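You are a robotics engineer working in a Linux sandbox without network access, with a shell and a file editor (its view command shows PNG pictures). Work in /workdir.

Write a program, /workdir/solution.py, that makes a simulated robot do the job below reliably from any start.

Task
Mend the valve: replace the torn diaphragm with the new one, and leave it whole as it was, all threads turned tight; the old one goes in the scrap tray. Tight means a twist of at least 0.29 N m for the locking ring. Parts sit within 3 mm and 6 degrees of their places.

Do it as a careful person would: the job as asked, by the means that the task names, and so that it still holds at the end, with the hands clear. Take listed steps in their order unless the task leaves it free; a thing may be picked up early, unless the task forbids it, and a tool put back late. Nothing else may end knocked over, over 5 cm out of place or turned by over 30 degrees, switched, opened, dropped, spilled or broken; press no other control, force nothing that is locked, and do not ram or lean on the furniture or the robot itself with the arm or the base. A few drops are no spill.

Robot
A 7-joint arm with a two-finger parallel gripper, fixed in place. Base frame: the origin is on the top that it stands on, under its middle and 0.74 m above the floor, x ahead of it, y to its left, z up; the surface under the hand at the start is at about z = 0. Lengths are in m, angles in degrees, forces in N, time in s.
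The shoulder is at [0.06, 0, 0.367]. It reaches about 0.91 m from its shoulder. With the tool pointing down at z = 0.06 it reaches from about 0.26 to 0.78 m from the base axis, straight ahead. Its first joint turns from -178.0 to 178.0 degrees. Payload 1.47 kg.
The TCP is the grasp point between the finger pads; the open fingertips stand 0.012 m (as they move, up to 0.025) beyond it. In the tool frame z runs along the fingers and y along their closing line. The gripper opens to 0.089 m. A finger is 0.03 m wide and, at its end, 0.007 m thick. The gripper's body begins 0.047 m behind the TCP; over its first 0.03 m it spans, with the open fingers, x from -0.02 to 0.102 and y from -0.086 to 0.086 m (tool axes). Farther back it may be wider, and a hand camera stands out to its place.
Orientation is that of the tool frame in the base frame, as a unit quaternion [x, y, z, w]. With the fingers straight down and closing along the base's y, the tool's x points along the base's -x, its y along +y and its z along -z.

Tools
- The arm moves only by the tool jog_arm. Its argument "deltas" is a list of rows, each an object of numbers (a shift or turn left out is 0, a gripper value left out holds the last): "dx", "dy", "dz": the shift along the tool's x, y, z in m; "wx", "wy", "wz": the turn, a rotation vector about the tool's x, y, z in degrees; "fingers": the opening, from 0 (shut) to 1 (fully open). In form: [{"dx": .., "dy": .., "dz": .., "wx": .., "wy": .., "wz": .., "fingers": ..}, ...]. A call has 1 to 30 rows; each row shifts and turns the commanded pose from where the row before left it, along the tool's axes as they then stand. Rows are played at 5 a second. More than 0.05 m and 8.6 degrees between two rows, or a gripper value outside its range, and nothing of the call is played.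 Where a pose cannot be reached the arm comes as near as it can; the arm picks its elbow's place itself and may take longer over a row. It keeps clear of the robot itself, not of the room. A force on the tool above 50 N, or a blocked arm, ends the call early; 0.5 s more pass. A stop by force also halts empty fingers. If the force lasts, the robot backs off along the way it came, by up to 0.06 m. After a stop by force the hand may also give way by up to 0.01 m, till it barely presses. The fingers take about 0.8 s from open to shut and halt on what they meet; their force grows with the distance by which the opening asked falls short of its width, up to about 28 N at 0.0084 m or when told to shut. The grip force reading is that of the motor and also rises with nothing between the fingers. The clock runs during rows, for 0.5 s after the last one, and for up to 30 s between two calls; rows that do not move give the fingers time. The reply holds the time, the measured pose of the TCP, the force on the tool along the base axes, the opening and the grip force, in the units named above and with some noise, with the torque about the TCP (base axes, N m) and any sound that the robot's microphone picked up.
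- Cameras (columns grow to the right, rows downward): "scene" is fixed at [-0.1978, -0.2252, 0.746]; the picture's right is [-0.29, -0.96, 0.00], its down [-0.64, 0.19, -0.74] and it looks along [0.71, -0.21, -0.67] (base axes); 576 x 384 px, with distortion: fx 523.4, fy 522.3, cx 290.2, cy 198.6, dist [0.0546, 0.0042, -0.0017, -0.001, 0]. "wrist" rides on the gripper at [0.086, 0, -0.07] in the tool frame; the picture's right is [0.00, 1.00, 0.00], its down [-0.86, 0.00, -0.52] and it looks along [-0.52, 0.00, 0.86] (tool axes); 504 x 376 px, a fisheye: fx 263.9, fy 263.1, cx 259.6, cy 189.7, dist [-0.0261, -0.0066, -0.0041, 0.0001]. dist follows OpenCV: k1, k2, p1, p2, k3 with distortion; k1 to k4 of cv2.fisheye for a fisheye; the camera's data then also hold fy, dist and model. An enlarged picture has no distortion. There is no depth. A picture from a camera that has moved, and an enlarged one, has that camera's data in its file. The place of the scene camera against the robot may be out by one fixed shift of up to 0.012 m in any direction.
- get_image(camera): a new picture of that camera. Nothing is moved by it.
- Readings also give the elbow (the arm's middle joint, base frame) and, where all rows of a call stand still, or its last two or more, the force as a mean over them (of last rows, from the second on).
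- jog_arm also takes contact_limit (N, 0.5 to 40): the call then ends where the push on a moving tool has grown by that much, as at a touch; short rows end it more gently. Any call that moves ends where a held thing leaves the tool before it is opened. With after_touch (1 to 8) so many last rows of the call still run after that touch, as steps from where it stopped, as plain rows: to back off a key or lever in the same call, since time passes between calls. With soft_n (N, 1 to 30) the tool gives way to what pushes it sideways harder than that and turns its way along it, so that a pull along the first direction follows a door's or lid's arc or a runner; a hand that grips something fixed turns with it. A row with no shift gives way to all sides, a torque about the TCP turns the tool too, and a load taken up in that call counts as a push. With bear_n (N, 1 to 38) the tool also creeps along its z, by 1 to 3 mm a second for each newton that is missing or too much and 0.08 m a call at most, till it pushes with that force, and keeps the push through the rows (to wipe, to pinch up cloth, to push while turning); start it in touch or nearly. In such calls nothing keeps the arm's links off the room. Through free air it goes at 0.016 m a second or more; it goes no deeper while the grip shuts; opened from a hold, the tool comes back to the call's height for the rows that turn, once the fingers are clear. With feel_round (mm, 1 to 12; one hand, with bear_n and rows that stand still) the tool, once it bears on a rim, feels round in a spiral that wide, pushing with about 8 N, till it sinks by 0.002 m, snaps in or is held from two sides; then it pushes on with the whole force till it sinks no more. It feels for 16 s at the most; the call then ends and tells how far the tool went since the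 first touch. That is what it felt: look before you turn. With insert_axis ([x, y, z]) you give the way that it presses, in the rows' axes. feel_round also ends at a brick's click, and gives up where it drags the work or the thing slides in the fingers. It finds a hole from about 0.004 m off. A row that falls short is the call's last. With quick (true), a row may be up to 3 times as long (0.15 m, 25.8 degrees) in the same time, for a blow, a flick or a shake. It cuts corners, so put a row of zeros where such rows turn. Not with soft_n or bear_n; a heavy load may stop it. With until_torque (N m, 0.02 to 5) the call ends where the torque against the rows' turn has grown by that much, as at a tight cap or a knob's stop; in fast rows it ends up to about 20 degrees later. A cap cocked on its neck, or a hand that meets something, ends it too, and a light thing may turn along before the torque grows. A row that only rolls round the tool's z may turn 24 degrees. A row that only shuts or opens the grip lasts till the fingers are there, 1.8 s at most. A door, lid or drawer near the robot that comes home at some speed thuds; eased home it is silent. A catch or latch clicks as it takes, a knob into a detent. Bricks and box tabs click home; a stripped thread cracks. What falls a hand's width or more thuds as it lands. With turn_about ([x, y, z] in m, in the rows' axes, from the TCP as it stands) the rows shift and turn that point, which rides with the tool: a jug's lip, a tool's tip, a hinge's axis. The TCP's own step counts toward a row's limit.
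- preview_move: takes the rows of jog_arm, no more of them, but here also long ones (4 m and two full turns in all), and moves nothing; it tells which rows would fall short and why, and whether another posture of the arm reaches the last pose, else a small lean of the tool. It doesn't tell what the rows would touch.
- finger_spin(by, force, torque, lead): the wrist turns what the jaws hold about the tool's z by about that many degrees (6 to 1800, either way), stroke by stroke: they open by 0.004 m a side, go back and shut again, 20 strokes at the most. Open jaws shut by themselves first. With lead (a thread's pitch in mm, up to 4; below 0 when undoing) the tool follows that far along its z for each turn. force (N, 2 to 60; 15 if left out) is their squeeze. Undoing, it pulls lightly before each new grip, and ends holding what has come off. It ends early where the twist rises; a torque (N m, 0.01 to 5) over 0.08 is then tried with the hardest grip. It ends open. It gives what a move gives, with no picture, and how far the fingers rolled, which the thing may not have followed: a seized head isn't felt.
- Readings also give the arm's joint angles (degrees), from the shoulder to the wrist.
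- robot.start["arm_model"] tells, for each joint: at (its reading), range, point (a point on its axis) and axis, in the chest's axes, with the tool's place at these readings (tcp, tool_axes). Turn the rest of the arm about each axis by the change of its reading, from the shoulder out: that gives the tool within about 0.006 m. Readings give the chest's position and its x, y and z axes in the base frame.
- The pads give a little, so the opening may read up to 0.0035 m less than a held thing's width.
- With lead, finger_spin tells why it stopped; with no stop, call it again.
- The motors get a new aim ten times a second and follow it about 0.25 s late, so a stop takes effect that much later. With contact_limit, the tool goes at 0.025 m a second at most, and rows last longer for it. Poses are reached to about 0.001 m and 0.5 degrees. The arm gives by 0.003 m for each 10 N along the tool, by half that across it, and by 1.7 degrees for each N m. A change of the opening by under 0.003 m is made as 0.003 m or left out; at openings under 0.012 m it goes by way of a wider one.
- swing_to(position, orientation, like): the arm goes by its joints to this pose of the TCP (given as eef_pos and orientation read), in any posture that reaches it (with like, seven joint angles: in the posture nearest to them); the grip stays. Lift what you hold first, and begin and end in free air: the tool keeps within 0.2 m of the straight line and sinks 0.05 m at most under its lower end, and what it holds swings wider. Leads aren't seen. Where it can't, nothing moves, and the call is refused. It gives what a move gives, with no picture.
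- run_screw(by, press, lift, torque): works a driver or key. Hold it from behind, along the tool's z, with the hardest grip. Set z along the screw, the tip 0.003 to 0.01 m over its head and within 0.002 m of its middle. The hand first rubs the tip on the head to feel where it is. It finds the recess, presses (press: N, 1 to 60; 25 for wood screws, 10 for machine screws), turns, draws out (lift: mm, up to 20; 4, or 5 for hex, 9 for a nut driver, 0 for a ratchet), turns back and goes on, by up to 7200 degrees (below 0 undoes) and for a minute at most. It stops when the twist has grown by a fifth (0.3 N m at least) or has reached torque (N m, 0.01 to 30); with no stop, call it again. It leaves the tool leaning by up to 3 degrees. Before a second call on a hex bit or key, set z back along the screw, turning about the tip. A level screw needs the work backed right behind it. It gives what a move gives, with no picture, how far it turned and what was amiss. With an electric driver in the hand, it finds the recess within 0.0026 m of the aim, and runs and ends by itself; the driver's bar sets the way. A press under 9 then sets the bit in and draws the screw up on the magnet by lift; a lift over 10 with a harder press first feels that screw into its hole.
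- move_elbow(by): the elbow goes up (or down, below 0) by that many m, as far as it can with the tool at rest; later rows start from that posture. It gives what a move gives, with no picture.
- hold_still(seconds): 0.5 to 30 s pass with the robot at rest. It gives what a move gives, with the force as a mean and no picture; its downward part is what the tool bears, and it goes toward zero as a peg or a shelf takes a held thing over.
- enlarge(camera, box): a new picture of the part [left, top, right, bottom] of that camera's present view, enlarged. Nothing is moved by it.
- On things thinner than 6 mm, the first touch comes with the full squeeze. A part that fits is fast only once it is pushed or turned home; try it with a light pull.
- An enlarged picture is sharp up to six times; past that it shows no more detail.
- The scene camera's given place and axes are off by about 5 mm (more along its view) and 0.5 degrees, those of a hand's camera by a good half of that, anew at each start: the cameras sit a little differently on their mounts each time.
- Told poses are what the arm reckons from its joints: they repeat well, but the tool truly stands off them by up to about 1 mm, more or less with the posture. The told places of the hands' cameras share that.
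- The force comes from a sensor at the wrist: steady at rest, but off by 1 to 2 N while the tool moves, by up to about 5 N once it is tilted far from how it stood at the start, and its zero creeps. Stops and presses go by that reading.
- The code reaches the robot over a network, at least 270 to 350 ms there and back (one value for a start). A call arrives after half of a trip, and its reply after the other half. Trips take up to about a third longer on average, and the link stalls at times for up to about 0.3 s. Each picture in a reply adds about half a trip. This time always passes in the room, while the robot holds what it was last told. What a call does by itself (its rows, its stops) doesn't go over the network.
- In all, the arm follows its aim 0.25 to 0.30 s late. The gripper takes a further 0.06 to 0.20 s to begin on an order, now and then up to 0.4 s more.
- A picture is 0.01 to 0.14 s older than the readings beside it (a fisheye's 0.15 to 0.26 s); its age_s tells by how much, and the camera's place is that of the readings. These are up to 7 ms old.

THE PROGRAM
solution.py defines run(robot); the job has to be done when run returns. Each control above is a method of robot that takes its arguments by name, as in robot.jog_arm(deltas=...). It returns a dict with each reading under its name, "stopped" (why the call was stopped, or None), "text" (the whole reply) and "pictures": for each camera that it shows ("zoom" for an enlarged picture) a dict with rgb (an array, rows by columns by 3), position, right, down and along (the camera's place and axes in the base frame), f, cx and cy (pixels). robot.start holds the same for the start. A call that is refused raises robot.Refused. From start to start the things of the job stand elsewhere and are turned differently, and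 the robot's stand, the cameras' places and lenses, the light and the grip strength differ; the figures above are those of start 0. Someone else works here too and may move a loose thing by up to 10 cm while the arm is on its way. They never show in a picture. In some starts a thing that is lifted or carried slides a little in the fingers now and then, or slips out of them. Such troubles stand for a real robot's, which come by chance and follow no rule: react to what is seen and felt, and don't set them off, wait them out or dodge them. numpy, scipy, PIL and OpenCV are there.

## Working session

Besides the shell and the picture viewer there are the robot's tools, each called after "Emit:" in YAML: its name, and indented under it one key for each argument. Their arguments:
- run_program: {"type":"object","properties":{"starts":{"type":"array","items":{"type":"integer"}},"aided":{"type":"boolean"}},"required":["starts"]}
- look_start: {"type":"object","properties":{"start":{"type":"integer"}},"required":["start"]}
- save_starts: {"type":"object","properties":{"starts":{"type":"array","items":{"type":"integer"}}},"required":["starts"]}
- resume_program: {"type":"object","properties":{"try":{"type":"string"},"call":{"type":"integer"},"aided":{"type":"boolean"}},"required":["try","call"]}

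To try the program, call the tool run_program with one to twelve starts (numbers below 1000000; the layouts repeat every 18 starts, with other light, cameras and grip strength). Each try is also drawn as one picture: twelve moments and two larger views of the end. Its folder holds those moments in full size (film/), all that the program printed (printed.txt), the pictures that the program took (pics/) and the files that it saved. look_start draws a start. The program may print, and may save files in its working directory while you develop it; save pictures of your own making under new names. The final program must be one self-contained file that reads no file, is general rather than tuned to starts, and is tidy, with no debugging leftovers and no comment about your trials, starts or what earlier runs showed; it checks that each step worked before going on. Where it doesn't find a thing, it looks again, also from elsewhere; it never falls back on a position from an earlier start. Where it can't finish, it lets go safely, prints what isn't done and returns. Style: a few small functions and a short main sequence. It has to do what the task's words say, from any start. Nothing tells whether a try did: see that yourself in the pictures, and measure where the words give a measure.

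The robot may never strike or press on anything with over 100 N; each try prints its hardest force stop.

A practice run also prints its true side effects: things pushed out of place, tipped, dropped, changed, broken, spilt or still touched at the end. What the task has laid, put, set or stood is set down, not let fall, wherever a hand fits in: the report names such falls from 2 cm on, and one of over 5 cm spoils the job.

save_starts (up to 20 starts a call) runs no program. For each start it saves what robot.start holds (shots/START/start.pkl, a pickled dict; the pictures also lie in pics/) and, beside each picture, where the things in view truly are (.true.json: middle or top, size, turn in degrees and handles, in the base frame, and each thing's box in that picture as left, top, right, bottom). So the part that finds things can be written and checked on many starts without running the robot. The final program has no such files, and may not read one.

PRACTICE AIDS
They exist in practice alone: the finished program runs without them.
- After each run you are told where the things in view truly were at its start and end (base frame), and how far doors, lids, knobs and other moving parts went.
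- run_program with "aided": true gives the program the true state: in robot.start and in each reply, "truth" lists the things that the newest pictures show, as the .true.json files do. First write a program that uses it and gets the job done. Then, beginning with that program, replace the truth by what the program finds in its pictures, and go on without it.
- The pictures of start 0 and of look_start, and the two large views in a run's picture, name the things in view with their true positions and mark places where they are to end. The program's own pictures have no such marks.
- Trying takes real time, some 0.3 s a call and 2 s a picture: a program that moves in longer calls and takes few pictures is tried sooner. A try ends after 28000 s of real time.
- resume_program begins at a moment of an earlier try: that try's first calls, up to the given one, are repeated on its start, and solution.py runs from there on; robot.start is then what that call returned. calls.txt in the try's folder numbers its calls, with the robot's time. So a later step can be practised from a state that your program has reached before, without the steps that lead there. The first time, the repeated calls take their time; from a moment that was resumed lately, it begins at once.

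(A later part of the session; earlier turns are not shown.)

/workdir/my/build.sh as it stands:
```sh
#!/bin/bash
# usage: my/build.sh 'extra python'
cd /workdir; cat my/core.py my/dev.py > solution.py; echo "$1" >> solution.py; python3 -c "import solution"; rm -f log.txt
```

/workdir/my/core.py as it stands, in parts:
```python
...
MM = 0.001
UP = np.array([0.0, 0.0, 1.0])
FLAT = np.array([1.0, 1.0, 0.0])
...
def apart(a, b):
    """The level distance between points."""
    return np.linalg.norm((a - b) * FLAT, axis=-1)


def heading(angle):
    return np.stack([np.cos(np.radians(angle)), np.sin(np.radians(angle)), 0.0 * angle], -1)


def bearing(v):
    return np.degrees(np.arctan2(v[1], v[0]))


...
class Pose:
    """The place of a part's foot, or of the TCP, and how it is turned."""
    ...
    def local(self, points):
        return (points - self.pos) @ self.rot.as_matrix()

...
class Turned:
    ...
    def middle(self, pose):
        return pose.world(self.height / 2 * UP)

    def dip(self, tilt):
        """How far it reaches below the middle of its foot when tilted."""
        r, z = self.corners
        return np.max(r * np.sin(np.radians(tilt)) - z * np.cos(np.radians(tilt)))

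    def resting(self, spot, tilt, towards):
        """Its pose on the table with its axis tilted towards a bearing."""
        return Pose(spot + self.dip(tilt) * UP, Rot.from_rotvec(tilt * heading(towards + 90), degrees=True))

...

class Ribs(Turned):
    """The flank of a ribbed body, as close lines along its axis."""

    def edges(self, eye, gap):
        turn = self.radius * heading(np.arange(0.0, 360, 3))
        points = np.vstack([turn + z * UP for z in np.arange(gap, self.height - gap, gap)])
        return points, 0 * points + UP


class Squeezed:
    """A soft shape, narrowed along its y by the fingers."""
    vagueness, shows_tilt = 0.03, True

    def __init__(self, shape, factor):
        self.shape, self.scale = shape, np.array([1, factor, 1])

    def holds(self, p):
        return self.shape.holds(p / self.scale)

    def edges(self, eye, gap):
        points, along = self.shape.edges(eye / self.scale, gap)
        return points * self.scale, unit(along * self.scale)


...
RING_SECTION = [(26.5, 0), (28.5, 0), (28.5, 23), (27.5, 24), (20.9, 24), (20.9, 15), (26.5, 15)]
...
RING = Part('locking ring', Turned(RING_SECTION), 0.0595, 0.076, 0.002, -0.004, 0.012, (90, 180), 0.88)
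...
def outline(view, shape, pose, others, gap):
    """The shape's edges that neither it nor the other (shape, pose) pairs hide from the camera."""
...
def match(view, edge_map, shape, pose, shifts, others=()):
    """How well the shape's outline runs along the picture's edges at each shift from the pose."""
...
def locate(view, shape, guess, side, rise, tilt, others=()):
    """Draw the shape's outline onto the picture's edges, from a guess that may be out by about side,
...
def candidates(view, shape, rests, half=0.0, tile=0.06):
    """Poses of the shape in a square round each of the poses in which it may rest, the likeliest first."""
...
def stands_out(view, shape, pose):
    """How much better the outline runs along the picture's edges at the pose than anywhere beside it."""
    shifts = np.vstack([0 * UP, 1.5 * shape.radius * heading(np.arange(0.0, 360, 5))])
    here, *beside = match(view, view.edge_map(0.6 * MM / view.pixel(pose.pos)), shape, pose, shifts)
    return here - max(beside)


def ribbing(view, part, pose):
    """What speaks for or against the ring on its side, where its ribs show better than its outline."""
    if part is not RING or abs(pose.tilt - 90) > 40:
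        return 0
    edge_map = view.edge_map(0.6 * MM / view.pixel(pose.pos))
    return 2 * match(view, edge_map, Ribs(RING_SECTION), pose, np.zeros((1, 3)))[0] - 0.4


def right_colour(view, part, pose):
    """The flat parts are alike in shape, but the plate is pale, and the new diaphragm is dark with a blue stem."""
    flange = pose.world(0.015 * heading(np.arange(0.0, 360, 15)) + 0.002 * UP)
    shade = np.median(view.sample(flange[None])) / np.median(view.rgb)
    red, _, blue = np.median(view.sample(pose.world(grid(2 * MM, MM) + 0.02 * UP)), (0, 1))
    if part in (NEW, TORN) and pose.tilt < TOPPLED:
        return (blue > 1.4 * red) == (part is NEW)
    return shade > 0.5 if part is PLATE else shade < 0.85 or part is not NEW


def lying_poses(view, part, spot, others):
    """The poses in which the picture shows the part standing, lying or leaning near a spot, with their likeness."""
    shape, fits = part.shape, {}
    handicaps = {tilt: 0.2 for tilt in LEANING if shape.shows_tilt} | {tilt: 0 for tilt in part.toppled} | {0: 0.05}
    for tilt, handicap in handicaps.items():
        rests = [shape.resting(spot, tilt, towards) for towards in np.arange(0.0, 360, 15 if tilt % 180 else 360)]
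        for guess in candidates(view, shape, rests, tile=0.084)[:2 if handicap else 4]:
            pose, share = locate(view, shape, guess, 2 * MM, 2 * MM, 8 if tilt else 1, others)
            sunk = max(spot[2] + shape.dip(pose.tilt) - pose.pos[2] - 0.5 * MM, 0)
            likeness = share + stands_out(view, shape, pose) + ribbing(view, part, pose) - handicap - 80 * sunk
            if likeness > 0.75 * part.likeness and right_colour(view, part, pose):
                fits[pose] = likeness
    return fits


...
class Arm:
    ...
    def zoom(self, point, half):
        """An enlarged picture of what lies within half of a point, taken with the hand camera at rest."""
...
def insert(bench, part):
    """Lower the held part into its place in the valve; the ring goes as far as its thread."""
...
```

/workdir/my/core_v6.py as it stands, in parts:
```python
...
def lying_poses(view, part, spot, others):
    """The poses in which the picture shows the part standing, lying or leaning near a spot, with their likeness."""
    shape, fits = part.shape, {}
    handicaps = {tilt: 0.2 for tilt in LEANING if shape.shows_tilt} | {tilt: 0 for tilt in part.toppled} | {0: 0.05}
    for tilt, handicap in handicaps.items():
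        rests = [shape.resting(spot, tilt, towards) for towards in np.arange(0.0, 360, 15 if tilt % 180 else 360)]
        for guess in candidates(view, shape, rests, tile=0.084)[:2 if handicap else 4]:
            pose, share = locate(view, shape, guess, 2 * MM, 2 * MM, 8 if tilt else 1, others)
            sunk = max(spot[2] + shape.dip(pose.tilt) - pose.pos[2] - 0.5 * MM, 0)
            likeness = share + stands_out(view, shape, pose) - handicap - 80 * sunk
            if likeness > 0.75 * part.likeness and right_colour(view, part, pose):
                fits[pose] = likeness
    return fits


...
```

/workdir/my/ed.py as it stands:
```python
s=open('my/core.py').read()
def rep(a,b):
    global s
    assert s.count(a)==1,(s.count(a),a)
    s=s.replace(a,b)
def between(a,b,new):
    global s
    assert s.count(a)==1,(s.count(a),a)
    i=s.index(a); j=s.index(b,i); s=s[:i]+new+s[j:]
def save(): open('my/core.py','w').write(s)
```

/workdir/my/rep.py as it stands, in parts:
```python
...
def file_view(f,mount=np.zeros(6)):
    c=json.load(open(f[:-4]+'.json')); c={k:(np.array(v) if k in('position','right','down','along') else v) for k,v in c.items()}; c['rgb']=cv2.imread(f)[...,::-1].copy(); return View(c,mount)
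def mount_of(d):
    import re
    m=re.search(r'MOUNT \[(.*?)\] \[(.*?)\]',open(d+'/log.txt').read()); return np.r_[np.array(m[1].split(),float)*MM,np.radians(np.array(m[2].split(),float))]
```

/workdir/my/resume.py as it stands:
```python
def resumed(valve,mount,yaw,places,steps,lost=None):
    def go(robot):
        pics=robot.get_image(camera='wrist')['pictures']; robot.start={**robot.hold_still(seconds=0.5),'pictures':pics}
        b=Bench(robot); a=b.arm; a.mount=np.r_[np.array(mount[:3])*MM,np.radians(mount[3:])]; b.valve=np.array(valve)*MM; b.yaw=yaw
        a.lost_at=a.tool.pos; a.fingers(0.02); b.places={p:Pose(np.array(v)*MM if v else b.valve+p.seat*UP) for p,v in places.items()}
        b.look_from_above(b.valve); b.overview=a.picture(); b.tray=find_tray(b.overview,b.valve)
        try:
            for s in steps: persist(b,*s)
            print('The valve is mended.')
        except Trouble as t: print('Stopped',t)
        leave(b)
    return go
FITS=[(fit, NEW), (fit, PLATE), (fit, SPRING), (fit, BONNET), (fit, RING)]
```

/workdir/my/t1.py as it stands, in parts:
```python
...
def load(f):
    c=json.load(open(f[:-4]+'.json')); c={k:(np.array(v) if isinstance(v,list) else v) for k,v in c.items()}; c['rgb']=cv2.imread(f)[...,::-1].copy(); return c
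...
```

View /workdir/my/t.png

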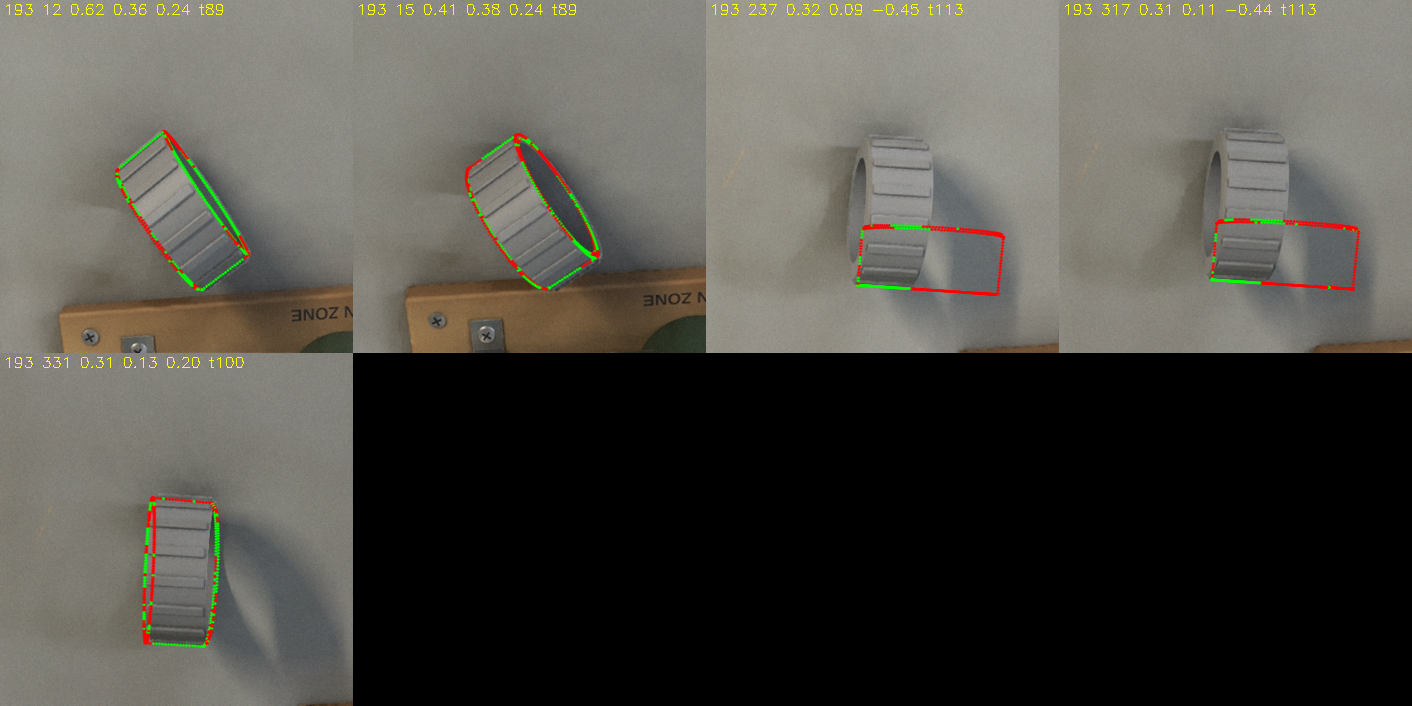

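```bash
cd /workdir; ls runs/043_start193/pics | head -20; ls runs/043_start193/pics | wc -l; ls runs/039_start193/pics | sed -n '1,12p'; grep -c enlarge runs/039_start193/calls.txt runs/043_start193/calls.txt; ls runs/039_start193/pics/*zoom.png | wc -l; ls runs/043_start193/pics/*zoom.png | wc -l; head -3 runs/043_start193/calls.txt
```

```text
112_wrist.json
112_wrist.png
118_wrist.json
118_wrist.png
122_zoom.json
122_zoom.png
124_zoom.json
124_zoom.png
128_zoom.json
128_zoom.png
153_zoom.json
153_zoom.png
155_zoom.json
155_zoom.png
158_zoom.json
158_zoom.png
160_zoom.json
160_zoom.png
164_zoom.json
164_zoom.png
276
000_scene.json
000_scene.png
000_wrist.json
000_wrist.png
003_wrist.json
003_wrist.png
005_zoom.json
005_zoom.png
008_zoom.json
008_zoom.png
011_zoom.json
011_zoom.png
runs/039_start193/calls.txt:159
runs/043_start193/calls.txt:144
159
136
1 15.7 s swing_to
2 16.1 s get_image
3 18.0 s hold_still
```

```bash
cd /workdir; cat > my/ringset.py <<'E'
import sys; sys.path.insert(0,'my')
from rep import *
import re
out=[]
for d in sorted(glob.glob('runs/036_*')+glob.glob('runs/039_*')+glob.glob('runs/04[0-3]_*')):
    L=open(d+'/log.txt').read().split('\n')
    if not any('RECOG locking' in l for l in L): continue
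    mount=mount_of(d if 'MOUNT' in ''.join(L) else 'runs/039_'+d.split('_')[1])
    files=sorted(glob.glob(d+'/pics/*zoom.png'),key=lambda f:int(os.path.basename(f).split('_')[0])); k=-1
    R=[r for r in pickle.load(open(d+'/rec.pkl','rb')) if r['name']=='locking ring' and r['truth']]; seen=set()
    for l in L:
        if ' zoom seconds' in l: k+=1
        m=re.match(r'\s*RECOG locking ring (\d+) \[(.*?)\] (true|false)',l)
        if m:
            n=int(m[1]); spot=np.array(m[2].split(),float)*MM; r=min(R,key=lambda r:abs(r['n']-n-0.4)); v=file_view(files[k],mount)
            key=tuple(np.round(np.r_[spot,v.eye]*100))
            if key in seen or 'valve' not in r: continue
            seen.add(key); out.append(dict(d=d,n=n,spot=spot,file=files[k],mount=mount,truth=r['truth'],valve=r['valve'],yaw=r['yaw']))
pickle.dump(out,open('/tmp/ringset.pkl','wb')); print(len(out), sum(apart(o['spot'],np.array(o['truth']['centre']))<0.04 for o in out))
E
python3 my/ringset.py; cat > my/ringeval.py <<'E'
import sys; sys.path.insert(0,'my')
from rep import *
import core, multiprocessing
D=pickle.load(open('/tmp/ringset.pkl','rb'))
def job(o):
    v=file_view(o['file'],o['mount']); fits=lying_poses(v,RING,o['spot'],[])
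    B=Pose(o['valve']*FLAT,Rot.from_euler('z',o['yaw'],degrees=True))
    def free(p):
        x,y,_=B.local(RING.shape.middle(p)); return abs(y)>0.14 or abs(x)>(0.04 if o['spot'][2]<0.005 else 0.02 if o['spot'][2]<0.03 else -1)
    p=max(filter(free,fits),key=fits.get,default=None); c=np.array(o['truth']['centre'])
    return (o['d'][5:],o['n'],apart(o['spot'],c)<0.04,o['truth']['tilt'],fits.get(p,0),p.tilt if p else 0,apart(RING.shape.middle(p),c) if p else 1,bearing(p.axis) if p else 0)
if __name__=='__main__':
    cv2.setNumThreads(1)
    T=[o for o in D if apart(o['spot'],np.array(o['truth']['centre']))<0.04]; F=[o for o in D if apart(o['spot'],np.array(o['truth']['centre']))>0.07][::3]
    R=multiprocessing.Pool(2).map(job,T+F,1)
    rim=[r for r in R if r[2] and abs(r[3]-90)<5]; oth=[r for r in R if r[2] and abs(r[3]-90)>=5]
    f=lambda r:f"{r[4]:.2f}"+('' if r[4]==0 or (r[6]<0.007 and abs(r[5]-r[3])<12) else '!')
    last=None
    for r in rim: print(('\n'+r[0]+' ' if r[0]!=last else '')+f(r)+f'@{r[7]:.0f}',end=' '); last=r[0]
    print('\nother',' '.join(f(r) for r in oth)); print('false',len(F),sorted(round(float(r[4]),2) for r in R if not r[2] and r[4]>0))
E
time python3 my/ringeval.py
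```

```text
279 106
Still running in the background as job /tmp/bash_jobs.1000/d2578ff07752 (pid 6360).
```

```bash
cd /workdir; kill -- -$(cat /tmp/bash_jobs.1000/d2578ff07752/pid); python3 - <<'E'
exec(open('my/ed.py').read())
between('class Ribs(Turned):','class Squeezed:','''class Ribbed(Turned):
    """A ribbed body as it looks from the side: its outline, and close lines along its flank."""

    def edges(self, eye, gap):
        points, along = super().edges(eye, gap)
        turn = self.radius * heading(np.arange(0.0, 360, 7))
        ribs = np.vstack([turn + share * self.height * UP for share in (0.25, 0.5, 0.75)])
        return np.vstack([points, ribs]), np.vstack([along, 0 * ribs + UP])


''')
between('def ribbing(view','def right_colour(','')
rep('''        for guess in candidates(view, shape, rests, tile=0.084)[:2 if handicap else 4]:
''','''        looks, weight = (Ribbed(RING_SECTION), 2) if part is RING and abs(tilt - 90) < 40 else (shape, 1)
        for guess in candidates(view, looks, rests, tile=0.084)[:2 if handicap else 4]:
''')
rep("stands_out(view, shape, pose) + ribbing(view, part, pose) - handicap","weight * stands_out(view, looks, pose) - handicap")
save()
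E
grep -n -B1 -A3 "^class Squeezed\|^def right_colour" my/core.py | head -20; sed -i 's/\[::3\]/[::4]/; s/R=multiprocessing/T=[o for i,o in enumerate(T) if abs(o["truth"]["tilt"]-90)<5]; R=multiprocessing/' my/ringeval.py; export OMP_NUM_THREADS=1 OPENBLAS_NUM_THREADS=1; time timeout 570 python3 my/ringeval.py
```

```text
152-
153:class Squeezed:
154-    """A soft shape, narrowed along its y by the fingers."""
155-    vagueness, shows_tilt = 0.03, True
156-
--
376-
377:def right_colour(view, part, pose):
378-    """The flat parts are alike in shape, but the plate is pale, and the new diaphragm is dark with a blue stem."""
379-    flange = pose.world(0.015 * heading(np.arange(0.0, 360, 15)) + 0.002 * UP)
380-    shade = np.median(view.sample(flange[None])) / np.median(view.rgb)
real	9m30.011s
user	0m0.284s
sys	0m0.056s
```

```bash
cd /workdir; pgrep -af ringeval; pkill -f ringeval; export OMP_NUM_THREADS=1 OPENBLAS_NUM_THREADS=1; time timeout 100 python3 - <<'E'
import sys; sys.path.insert(0,'my')
import time
from ringeval import *
T=[o for o in D if apart(o['spot'],np.array(o['truth']['centre']))<0.04 and abs(o["truth"]["tilt"]-90)<5]; print(len(T))
import cProfile,pstats
pr=cProfile.Profile(); pr.enable()
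for o in T[:2]:
    t=time.time(); print(job(o),time.time()-t)
pr.disable(); pstats.Stats(pr).sort_stats('tottime').print_stats(8)
E
```

```text
63
('039_start183', 232, np.True_, 90, np.float32(0.6786838), np.float64(89.17339759753125), np.float64(0.002024533109887577), np.float64(133.51742333210717)) 12.98801326751709
('039_start183', 248, np.True_, 90, np.float32(0.9922216), np.float64(89.31363772273146), np.float64(0.0016365461731553091), np.float64(-47.26037237401027)) 12.898296117782593
         1345133 function calls (1345125 primitive calls) in 25.885 seconds

   Ordered by: internal time
   List reduced from 244 to 8 due to restriction <8>

   ncalls  tottime  percall  cumtime  percall filename:lineno(function)
     4736    9.772    0.002    9.947    0.002 /workdir/my/core.py:250(project)
    18042    6.148    0.000    6.148    0.000 {method 'reduce' of 'numpy.ufunc' objects}
      692    3.314    0.005   20.849    0.030 /workdir/my/core.py:290(match)
     1540    1.544    0.001    1.544    0.001 {remap}
      972    0.879    0.001    3.100    0.003 /workdir/my/core.py:279(outline)
      972    0.652    0.001    0.725    0.001 /workdir/my/core.py:89(holds)
     1948    0.471    0.000    0.471    0.000 /workdir/my/core.py:59(local)
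      140    0.353    0.003    2.742    0.020 /workdir/my/core.py:271(edge_map)


real	0m26.346s
user	0m24.933s
sys	0m2.451s
```

```bash
cd /workdir; export OMP_NUM_THREADS=1 OPENBLAS_NUM_THREADS=1; python3 my/ringeval.py > /tmp/ringeval.txt 2>&1; cat /tmp/ringeval.txt
```

```text
Still running in the background as job /tmp/bash_jobs.1000/8686c03af151 (pid 6440).
```

```bash
cat /tmp/ringeval.txt
```

```text
039_start183 0.68@134 0.99@-47 0.71@134 0.73@-46 0.00@0 0.82@133 
039_start184 1.37@-42 1.11@-43 
039_start186 0.93@136 0.86@136 1.19@-43 1.03@136 1.24@-42 1.25@-42 
039_start188 0.99@-55 0.78@122 1.00@-57 0.00@0 0.72@122 1.10@-56 0.96@-58 
039_start193 1.19@-12 1.10@-13 1.26@-12 0.87@-12 0.85@167 0.91@-12 1.18@-13 0.00@0 1.27@-55 0.75@-60 1.13@-57 0.75@-57 0.99@-57 0.00@0 0.00@0 1.30@-55 1.46@-55 0.00@0 
041_start188 0.94@-55 0.80@-57 
042_start183 0.00@0 0.97@-47 0.77@133 0.73@62 0.78@64 1.02@63 0.00@0 0.84@61 0.98@63 0.00@0 
043_start193 1.18@-12 1.09@-13 0.00@0 0.79@-48 0.00@0 1.00@-47 0.00@0 0.00@0 0.00@0 0.71@-59 0.00@0 0.00@0 
other 
false 44 [0.7, 0.71, 0.71, 0.73, 0.74, 0.77, 0.85, 0.9, 0.92, 1.02, 1.04]
```

```bash
cd /workdir; export OMP_NUM_THREADS=1 OPENBLAS_NUM_THREADS=1; cat > /tmp/r90.py <<'E'
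import sys; sys.path.insert(0,'my')
from ringeval import *
L=Ribbed(RING_SECTION)
def job(o):
    v=file_view(o['file'],o['mount']); S=RING.shape; c=np.array(o['truth']['centre']); out=[]
    rests=[S.resting(o['spot'],90,t) for t in np.arange(0.0,360,15)]
    for g in candidates(v,L,rests,tile=0.084)[:4]:
        p,sh=locate(v,S,g,2*MM,2*MM,8,[])
        out.append(dict(share=sh,so=stands_out(v,L,p),so1=stands_out(v,S,p),err=apart(S.middle(p),c),b=bearing(p.axis),sunk=max(o['spot'][2]+S.dip(p.tilt)-p.pos[2]-0.5*MM,0),pose=(p.pos,p.rot.as_quat())))
    return o,out
if __name__=='__main__':
    cv2.setNumThreads(1)
    T=[o for o in D if apart(o['spot'],np.array(o['truth']['centre']))<0.04 and abs(o["truth"]["tilt"]-90)<5]; F=[o for o in D if apart(o['spot'],np.array(o['truth']['centre']))>0.07]
    pickle.dump([multiprocessing.Pool(2).map(job,X,1) for X in (T,F)],open('/tmp/r90.pkl','wb'))
E
time python3 /tmp/r90.py; python3 - <<'E'
import pickle,numpy as np
np.set_printoptions(precision=2,suppress=True)
T,F=pickle.load(open('/tmp/r90.pkl','rb'))
for o,fs in T[-22:]: print(o['d'][5:],o['n'],' | '.join(f"{f['share']:.2f} {f['so']:.2f} {f['so1']:.2f} e{f['err']*1e3:.0f} s{f['sunk']*1e3:.1f} @{f['b']:.0f}" for f in fs))
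for w in (1,2,3,4,6):
  for sk in (0,80):
    k=lambda f:f['share']+w*f['so']-sk*f['sunk']
    t=[max([k(f) for f in fs if f['err']<0.007],default=0) for o,fs in T]; f=[max(k(f) for f in fs) for o,fs in F]
    print(w,sk,np.percentile(t,[0,5,10,25,50]),np.percentile(f,[50,75,90,97,100]))
E
```

```text
042_start183 13 0.23 0.18 0.16 e2 s0.0 @134 | 0.23 0.12 0.08 e1 s0.0 @-45 | 0.12 0.11 0.10 e20 s0.1 @150 | 0.13 0.08 0.02 e5 s0.4 @120
042_start183 29 0.30 0.33 0.34 e2 s0.0 @-47 | 0.24 0.26 0.25 e1 s0.0 @133 | 0.18 0.15 0.17 e1 s0.0 @121 | 0.20 0.13 0.13 e1 s0.1 @-60
042_start183 32 0.25 0.20 0.14 e2 s0.2 @-45 | 0.28 0.25 0.22 e2 s0.2 @133 | 0.17 0.13 0.09 e3 s0.0 @121 | 0.15 0.13 0.14 e16 s0.0 @-58
042_start183 55 0.22 0.23 0.19 e2 s0.0 @-118 | 0.27 0.23 0.18 e2 s0.0 @62 | 0.23 0.15 0.10 e1 s0.0 @74 | 0.18 0.16 0.13 e1 s0.7 @-107
042_start183 71 0.29 0.25 0.26 e4 s0.0 @64 | 0.20 0.17 0.18 e1 s0.1 @-119 | 0.17 0.18 0.19 e5 s0.0 @73 | 0.19 0.18 0.19 e7 s0.0 @-108
042_start183 77 0.33 0.35 0.35 e2 s0.0 @63 | 0.27 0.28 0.27 e3 s0.6 @-118 | 0.23 0.24 0.21 e0 s0.0 @73 | 0.18 0.24 0.20 e0 s0.3 @-107
042_start183 80 0.25 0.19 0.14 e2 s0.0 @-118 | 0.22 0.11 0.07 e1 s0.0 @60 | 0.17 0.09 0.04 e2 s0.0 @74 | 0.12 0.02 -0.00 e6 s0.5 @-104
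042_start183 89 0.27 0.29 0.26 e2 s0.4 @-119 | 0.26 0.29 0.29 e1 s0.0 @61 | 0.22 0.20 0.19 e1 s0.0 @-106 | 0.20 0.22 0.21 e2 s0.0 @73
042_start183 92 0.31 0.34 0.34 e3 s0.0 @63 | 0.25 0.29 0.28 e3 s0.2 @-118 | 0.20 0.22 0.19 e1 s0.0 @74 | 0.17 0.21 0.18 e1 s0.0 @-106
042_start183 99 0.22 0.11 0.02 e2 s0.0 @-119 | 0.17 0.08 0.04 e2 s0.2 @75 | 0.21 0.12 0.07 e2 s0.0 @-108 | 0.25 0.16 0.12 e3 s1.5 @64
043_start193 12 0.33 0.26 0.29 e0 s0.0 @167 | 0.62 0.31 0.36 e1 s0.7 @-12 | 0.16 0.12 0.14 e12 s0.0 @179 | 0.17 0.12 0.12 e11 s0.0 @-0
043_start193 15 0.40 0.34 0.38 e1 s0.0 @-13 | 0.36 0.28 0.28 e1 s0.0 @166 | 0.15 0.14 0.10 e7 s0.0 @-1 | 0.17 0.10 0.09 e2 s0.0 @179
043_start193 38 0.21 0.16 0.12 e3 s0.0 @122 | 0.20 0.19 0.13 e2 s0.0 @-58 | 0.23 0.09 0.01 e2 s0.1 @-46 | 0.22 0.19 0.11 e4 s0.0 @133
043_start193 52 0.23 0.24 0.23 e2 s0.0 @-58 | 0.20 0.22 0.22 e3 s0.0 @120 | 0.22 0.28 0.26 e2 s0.0 @-48 | 0.20 0.23 0.19 e2 s0.0 @135
043_start193 55 0.21 0.16 0.13 e2 s0.0 @-47 | 0.19 0.18 0.16 e4 s0.0 @-58 | 0.20 0.14 0.11 e2 s0.0 @122 | 0.18 0.15 0.12 e2 s0.0 @133
043_start193 65 0.26 0.37 0.31 e4 s0.0 @-47 | 0.24 0.35 0.30 e2 s0.0 @-59 | 0.19 0.29 0.20 e4 s0.0 @135 | 0.22 0.26 0.22 e3 s0.0 @120
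043_start193 68 0.19 0.15 0.11 e3 s0.0 @-60 | 0.21 0.16 0.09 e3 s0.0 @121 | 0.17 0.11 0.07 e6 s0.0 @-45 | 0.18 0.11 0.05 e6 s0.0 @134
043_start193 79 0.17 0.23 0.20 e1 s0.0 @-60 | 0.15 0.20 0.15 e2 s0.0 @119 | 0.20 0.21 0.19 e1 s0.0 @135 | 0.18 0.23 0.21 e1 s0.5 @-46
043_start193 90 
043_start193 135 0.24 0.24 0.21 e2 s0.0 @-59 | 0.22 0.22 0.21 e4 s0.0 @121 | 0.20 0.24 0.21 e5 s0.0 @-47 | 0.20 0.24 0.20 e1 s0.0 @134
043_start193 151 0.20 0.18 0.12 e2 s0.0 @122 | 0.16 0.15 0.12 e2 s0.0 @-59 | 0.16 0.12 0.06 e5 s0.0 @-45 | 0.18 0.12 0.07 e6 s0.0 @134
043_start193 165 0.21 0.14 0.09 e3 s0.0 @135 | 0.24 0.15 0.12 e3 s0.0 @-47 | 0.22 0.10 0.06 e2 s0.0 @121 | 0.21 0.10 0.06 e3 s0.0 @-60
1 0 [0.   0.36 0.4  0.47 0.57] [0.39 0.58 0.72 0.78 0.9 ]
1 80 [0.   0.34 0.38 0.46 0.57] [0.38 0.55 0.71 0.78 0.9 ]
2 0 [0.   0.52 0.56 0.68 0.85] [0.47 0.68 0.85 0.98 1.15]
2 80 [0.   0.46 0.55 0.67 0.85] [0.46 0.68 0.85 0.98 1.15]
3 0 [0.   0.68 0.73 0.88 1.1 ] [0.56 0.81 1.   1.21 1.4 ]
3 80 [0.   0.61 0.73 0.87 1.09] [0.54 0.81 1.   1.21 1.4 ]
4 0 [0.   0.84 0.9  1.09 1.35] [0.65 0.94 1.18 1.41 1.68]
4 80 [0.   0.77 0.9  1.08 1.35] [0.64 0.93 1.18 1.41 1.64]
6 0 [0.   1.15 1.23 1.52 1.9 ] [0.81 1.2  1.51 1.82 2.29]
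6 80 [0.   1.08 1.21 1.51 1.89] [0.81 1.2  1.51 1.82 2.23]
real	2m39.855s
user	4m50.489s
sys	0m22.963s
```

```bash
cd /workdir; export OMP_NUM_THREADS=1 OPENBLAS_NUM_THREADS=1; python3 - <<'E'
exec(open('my/ed.py').read())
between('class Ribbed(Turned):','class Squeezed:','''class Ribs(Turned):
    """The flank of a ribbed body, as close lines along its axis: from the side they show better than its outline."""

    def edges(self, eye, gap):
        turn = self.radius * heading(np.arange(0.0, 360, 3))
        points = np.vstack([turn + z * UP for z in np.linspace(gap, self.height - gap, 5)])
        return points, 0 * points + UP


''')
rep("(Ribbed(RING_SECTION), 2)","(Ribs(RING_SECTION), 3)")
save()
E
sed -i 's/Ribbed/Ribs/' /tmp/r90.py; time python3 /tmp/r90.py; cat > /tmp/r90e.py <<'E'
import pickle,numpy as np
np.set_printoptions(precision=2,suppress=True)
T,F=pickle.load(open('/tmp/r90.pkl','rb'))
for o,fs in T[-22:]: print(o['d'][5:],o['n'],' | '.join(f"{f['share']:.2f} {f['so']:.2f} {f['so1']:.2f} e{f['err']*1e3:.0f} @{f['b']:.0f}" for f in fs))
for w in (2,3,4,6):
  for w1 in (0,1):
    k=lambda f:f['share']+w*f['so']-80*f['sunk']+w1*f['so1']
    t=[max([k(f) for f in fs if f['err']<0.007],default=0) for o,fs in T]; f=[max(k(f) for f in fs) for o,fs in F]
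    print(w,w1,np.percentile(t,[0,5,10,25,50]),np.percentile(f,[50,75,90,97,100]))
E
python3 /tmp/r90e.py
```

```text
042_start183 13 0.23 0.19 0.16 e2 @134 | 0.23 0.18 0.08 e1 @-45 | 0.14 0.14 0.00 e4 @121 | 0.11 0.13 0.00 e4 @-58
042_start183 29 0.24 0.18 0.25 e1 @133 | 0.26 0.19 0.33 e1 @-47 | 0.20 0.16 0.13 e1 @-60 | 0.17 0.12 0.17 e1 @121
042_start183 32 0.28 0.25 0.22 e2 @133 | 0.24 0.22 0.14 e2 @-45 | 0.13 0.15 0.06 e2 @-59 | 0.17 0.18 0.09 e3 @121
042_start183 55 0.27 0.22 0.17 e2 @62 | 0.22 0.23 0.19 e2 @-118 | 0.22 0.17 0.11 e1 @73 | 0.20 0.17 0.14 e1 @-107
042_start183 71 0.20 0.10 0.18 e1 @-119 | 0.29 0.15 0.26 e4 @64 | 0.05 0.05 -0.14 e57 @106 | 0.06 0.09 0.03 e50 @137
042_start183 77 0.33 0.26 0.35 e2 @63 | 0.26 0.20 0.27 e3 @-118 | 0.23 0.20 0.21 e0 @73 | 0.18 0.19 0.20 e0 @-107
042_start183 80 0.22 0.16 0.07 e1 @60 | 0.23 0.18 0.13 e2 @-118 | 0.21 0.16 -0.02 e2 @-110 | 0.16 0.15 0.01 e2 @74
042_start183 89 0.27 0.24 0.26 e2 @-119 | 0.26 0.21 0.29 e1 @61 | 0.20 0.24 0.21 e2 @73 | 0.22 0.23 0.19 e1 @-106
042_start183 92 0.25 0.16 0.28 e3 @-118 | 0.28 0.15 0.31 e3 @63 | 0.20 0.19 0.19 e1 @74 | 0.21 0.19 0.19 e1 @-106
042_start183 99 0.14 0.13 0.03 e3 @60 | 0.22 0.15 0.02 e2 @-119 | 0.20 0.17 0.08 e1 @-110 | 0.16 0.14 0.04 e2 @75
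043_start193 12 0.33 0.18 0.29 e0 @167 | 0.58 0.19 0.36 e1 @-12 | 0.14 0.07 -0.02 e6 @150 | 0.16 0.08 -0.05 e7 @-29
043_start193 15 0.40 0.18 0.38 e1 @-13 | 0.36 0.17 0.28 e1 @166 | 0.16 0.07 -0.01 e2 @-30 | 0.14 0.07 -0.01 e8 @150
043_start193 38 0.23 0.18 0.01 e2 @-46 | 0.15 0.21 0.08 e2 @121 | 0.41 0.24 0.25 e1 @-54 | 0.25 0.21 0.10 e3 @133
043_start193 52 0.22 0.22 0.26 e2 @-48 | 0.20 0.18 0.19 e2 @135 | 0.23 0.20 0.23 e3 @-59 | 0.21 0.19 0.22 e4 @120
043_start193 55 0.21 0.17 0.13 e2 @-47 | 0.19 0.18 0.14 e1 @133 | 0.20 0.16 0.11 e2 @122 | 0.23 0.16 0.14 e1 @-58
043_start193 65 0.20 0.27 0.21 e4 @134 | 0.26 0.32 0.31 e4 @-47 | 0.22 0.24 0.22 e3 @120 | 0.24 0.26 0.30 e2 @-59
043_start193 68 0.19 0.17 0.11 e3 @-60 | 0.21 0.17 0.09 e3 @121 | 0.19 0.11 0.09 e1 @-46 | 0.21 0.13 0.06 e1 @134
043_start193 79 0.18 0.21 0.21 e1 @-46 | 0.18 0.23 0.19 e1 @134 | 0.15 0.23 0.16 e2 @120 | 0.19 0.22 0.22 e1 @-59
043_start193 90 
043_start193 135 0.20 0.20 0.20 e4 @-47 | 0.20 0.18 0.18 e2 @135 | 0.22 0.19 0.22 e3 @-59 | 0.21 0.18 0.21 e4 @121
043_start193 151 0.16 0.16 0.12 e2 @-59 | 0.20 0.16 0.12 e2 @122 | 0.17 0.13 0.07 e2 @-45 | 0.17 0.13 0.04 e2 @135
043_start193 165 0.24 0.16 0.12 e3 @-47 | 0.20 0.16 0.09 e3 @135 | 0.21 0.15 0.06 e3 @-60 | 0.25 0.15 0.07 e2 @121
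2 0 [0.   0.52 0.54 0.61 0.71] [0.3  0.41 0.5  0.58 0.69]
2 1 [0.   0.6  0.66 0.83 0.98] [0.28 0.39 0.5  0.64 0.73]
3 0 [0.   0.66 0.7  0.79 0.94] [0.37 0.5  0.65 0.74 0.75]
3 1 [0.   0.75 0.82 1.02 1.23] [0.33 0.49 0.59 0.72 0.8 ]
4 0 [0.   0.77 0.86 0.98 1.15] [0.45 0.61 0.76 0.87 0.95]
4 1 [0.   0.88 0.98 1.18 1.45] [0.42 0.58 0.75 0.83 0.92]
6 0 [0.   0.89 1.18 1.31 1.58] [0.61 0.82 1.01 1.19 1.35]
6 1 [0.   1.11 1.3  1.53 1.88] [0.58 0.8  0.99 1.15 1.33]
real	2m56.249s
user	5m20.477s
sys	0m27.246s
```

```bash
cd /workdir; python3 - <<'E'
exec(open('my/ed.py').read())
rep('''        looks, weight = (Ribs(RING_SECTION), 3) if part is RING and abs(tilt - 90) < 40 else (shape, 1)
        for guess in candidates(view, looks, rests''','''        ribs = Ribs(RING_SECTION) if part is RING and abs(tilt - 90) < 40 else None
        for guess in candidates(view, ribs or shape, rests''')
rep('''weight * stands_out(view, looks, pose) - handicap - 80 * sunk
''','''stands_out(view, shape, pose) - handicap - 80 * sunk
            if ribs:
                likeness += 3 * stands_out(view, ribs, pose)
''')
save()
E
awk 'length>120' my/core.py; my/build.sh "$(cat my/resume.py)
IN={p:None for p in (TORN,PLATE,SPRING,BONNET)}
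_run=resumed([303.7,-233.7,66],[-1.6,2.3,-3.3,-0.12,-0.05,0],41.0,{**IN,NEW:[415,-190,0]},[(park,RING)])"
```

```text
(no output)
```

Emit:
resume_program:
  try: "039_start193"
  call: 86
  aided: true

```text
start 193: the program ran to its end; ended at 503 s after 110 calls; force stops 0; side effects: none; picture: runs/045_start193/film.png
truly, at the start (base frame, m): new diaphragm middle [0.416, -0.19, 0.011], turned -90.0 degrees; valve bonnet middle [0.304, -0.233, 0.093], turned -45.0 degrees; locking ring middle [0.304, -0.233, 0.074], turned -45.0 degrees; valve scrap top [0.516, -0.375, 0.004], turned -45.0 degrees; leaflet middle [0.554, -0.095, 0.133], turned -39.0 degrees; scrap tray middle [0.516, -0.375, 0.012], turned -45.0 degrees
truly, at the end (base frame, m): new diaphragm middle [0.416, -0.19, 0.011], turned -90.0 degrees; valve bonnet middle [0.303, -0.233, 0.093], turned -45.0 degrees; locking ring middle [0.38, -0.579, 0.012], turned 120.0 degrees; valve scrap top [0.516, -0.375, 0.004], turned -45.0 degrees; scrap tray middle [0.516, -0.375, 0.012], turned -45.0 degrees
The valve is mended.
```

```bash
cd /workdir; grep -E "FOUND|STANDUP|TROUBLE|RECOG.*true" runs/045_start193/log.txt | cut -c1-140 | head -32; grep -E "set_down" runs/039_start184/log.txt | cut -c1-110; my/build.sh "$(cat my/resume.py)
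_run=resumed([481.5,-268.6,66],[-3.1,-1.2,6.4,0.02,-0.08,0.02],48.0,{NEW:[499,-553,0],TORN:[669,-399,4]},[(fit,NEW)])"
```

```text
  RECOG locking ring 12 [288.9 -341.2 0.0] true -> 1.54 tilt 89 err [0.9 -0.4 -2.0]
  RECOG locking ring 15 [291.9 -339.4 0.0] true -> 1.22 tilt 89 err [0.6 -0.9 -1.9]
FOUND locking ring 15 [279.9 -337.1 28.0] tilt 89 bearing -13 err [0.6 -0.9 -1.9] true [-78.7 -71.1 30.0] 90
STANDUP locking ring 15
  RECOG locking ring 38 [326.7 -437.7 0.0] true -> 0.95 tilt 90 err [1.1 0.0 -1.4]
  RECOG locking ring 41 [333.1 -435.0 0.0] true -> 0.82 tilt 92 err [-1.4 2.2 -1.6]
FOUND locking ring 41 [324.3 -422.6 28.8] tilt 92 bearing -58 err [-1.4 2.2 -1.6] true [-110.7 -170.5 30.0] 90
STANDUP locking ring 41
  RECOG locking ring 64 [375.7 -511.7 0.0] true -> 1.26 tilt 0 err [0.4 0.1 0.5]
  RECOG locking ring 67 [373.4 -518.9 0.0] true -> 1.11 tilt 0 err [0.1 0.3 -0.1]
FOUND locking ring 67 [373.0 -518.6 -0.1] tilt 0 bearing -74 err [0.1 0.3 -0.1] true [-134.9 -260.8 12.0] 0
  RECOG locking ring 79 [439.0 -482.6 0.0] true -> 1.15 tilt 0 err [-0.4 0.6 0.5]
  RECOG locking ring 82 [441.6 -488.4 0.0] true -> 1.22 tilt 0 err [-0.1 0.0 0.6]
FOUND locking ring 82 [441.8 -489.0 0.6] tilt 0 bearing 8 err [-0.1 0.0 0.6] true [-63.1 -283.4 12.0] 0
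  SEE #183 locking ring set_down<park share 0.73 at [436.1 -478.2 0.1] tilt 0.1 dguess [-0.4 0.3 0.1] err [1.1
  SEE #236 valve bonnet set_down<park share 0.86 at [241.5 -313.4 -0.1] tilt 0.1 dguess [0.0 0.1 -0.1] err [0.
  SEE #257 valve spring set_down<park share 0.68 at [331.0 -297.8 -0.0] tilt 0.0 dguess [-0.5 0.8 -0.0] err [-
  SEE #284 support plate set_down<park share 0.87 at [315.9 -374.1 -0.1] tilt 0.1 dguess [-0.6 -0.6 -0.1] err 
  SEE #340 torn diaphragm set_down<scrap share 0.94 at [669.8 -398.5 4.2] tilt 0.1 dguess [-2.9 1.3 0.2] err [
```

Emit:
resume_program:
  try: "039_start184"
  call: 346
  aided: true

```text
start 184: the program ran to its end; ended at 878 s after 58 calls; force stops 0; side effects: none; picture: runs/046_start184/film.png
truly, at the start (base frame, m): new diaphragm middle [0.499, -0.553, 0.011], turned -130.0 degrees; valve bonnet middle [0.481, -0.269, 0.093], turned -45.0 degrees; locking ring middle [0.481, -0.269, 0.074], turned -45.0 degrees; valve scrap top [0.693, -0.41, 0.004], turned -45.0 degrees; clay plant pot middle [0.347, 0.304, 0.07], turned -115.0 degrees; leaflet middle [0.703, -0.122, 0.133], turned -47.0 degrees
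truly, at the end (base frame, m): new diaphragm middle [0.481, -0.269, 0.077], turned -122.0 degrees; support plate middle [0.315, -0.374, 0.007], turned -45.0 degrees; valve spring middle [0.331, -0.298, 0.007], turned -45.0 degrees; valve bonnet middle [0.241, -0.313, 0.021], turned -64.0 degrees; locking ring middle [0.435, -0.478, 0.012], turned -66.0 degrees; torn diaphragm middle [0.669, -0.399, 0.015], turned -51.0 degrees; valve scrap top [0.694, -0.411, 0.004], turned -45.0 degrees; leaflet middle [0.703, -0.122, 0.133], turned -47.0 degrees; scrap tray middle [0.694, -0.411, 0.012], turned -45.0 degrees
The valve is mended.
```

```bash
cd /workdir; cp my/core.py my/core_v7.py; my/build.sh ""; cat my/sum.sh
```

```text
#!/bin/bash
for d in "$@"; do echo "== $d"; grep -E "TROUBLE|INJECT|FOUND|STANDUP|END|${X:-NOTHING}" $d/log.txt | cut -c1-${W:-150} | head -${N:-40}; tail -2 $d/printed.txt | cut -c1-150; done
```

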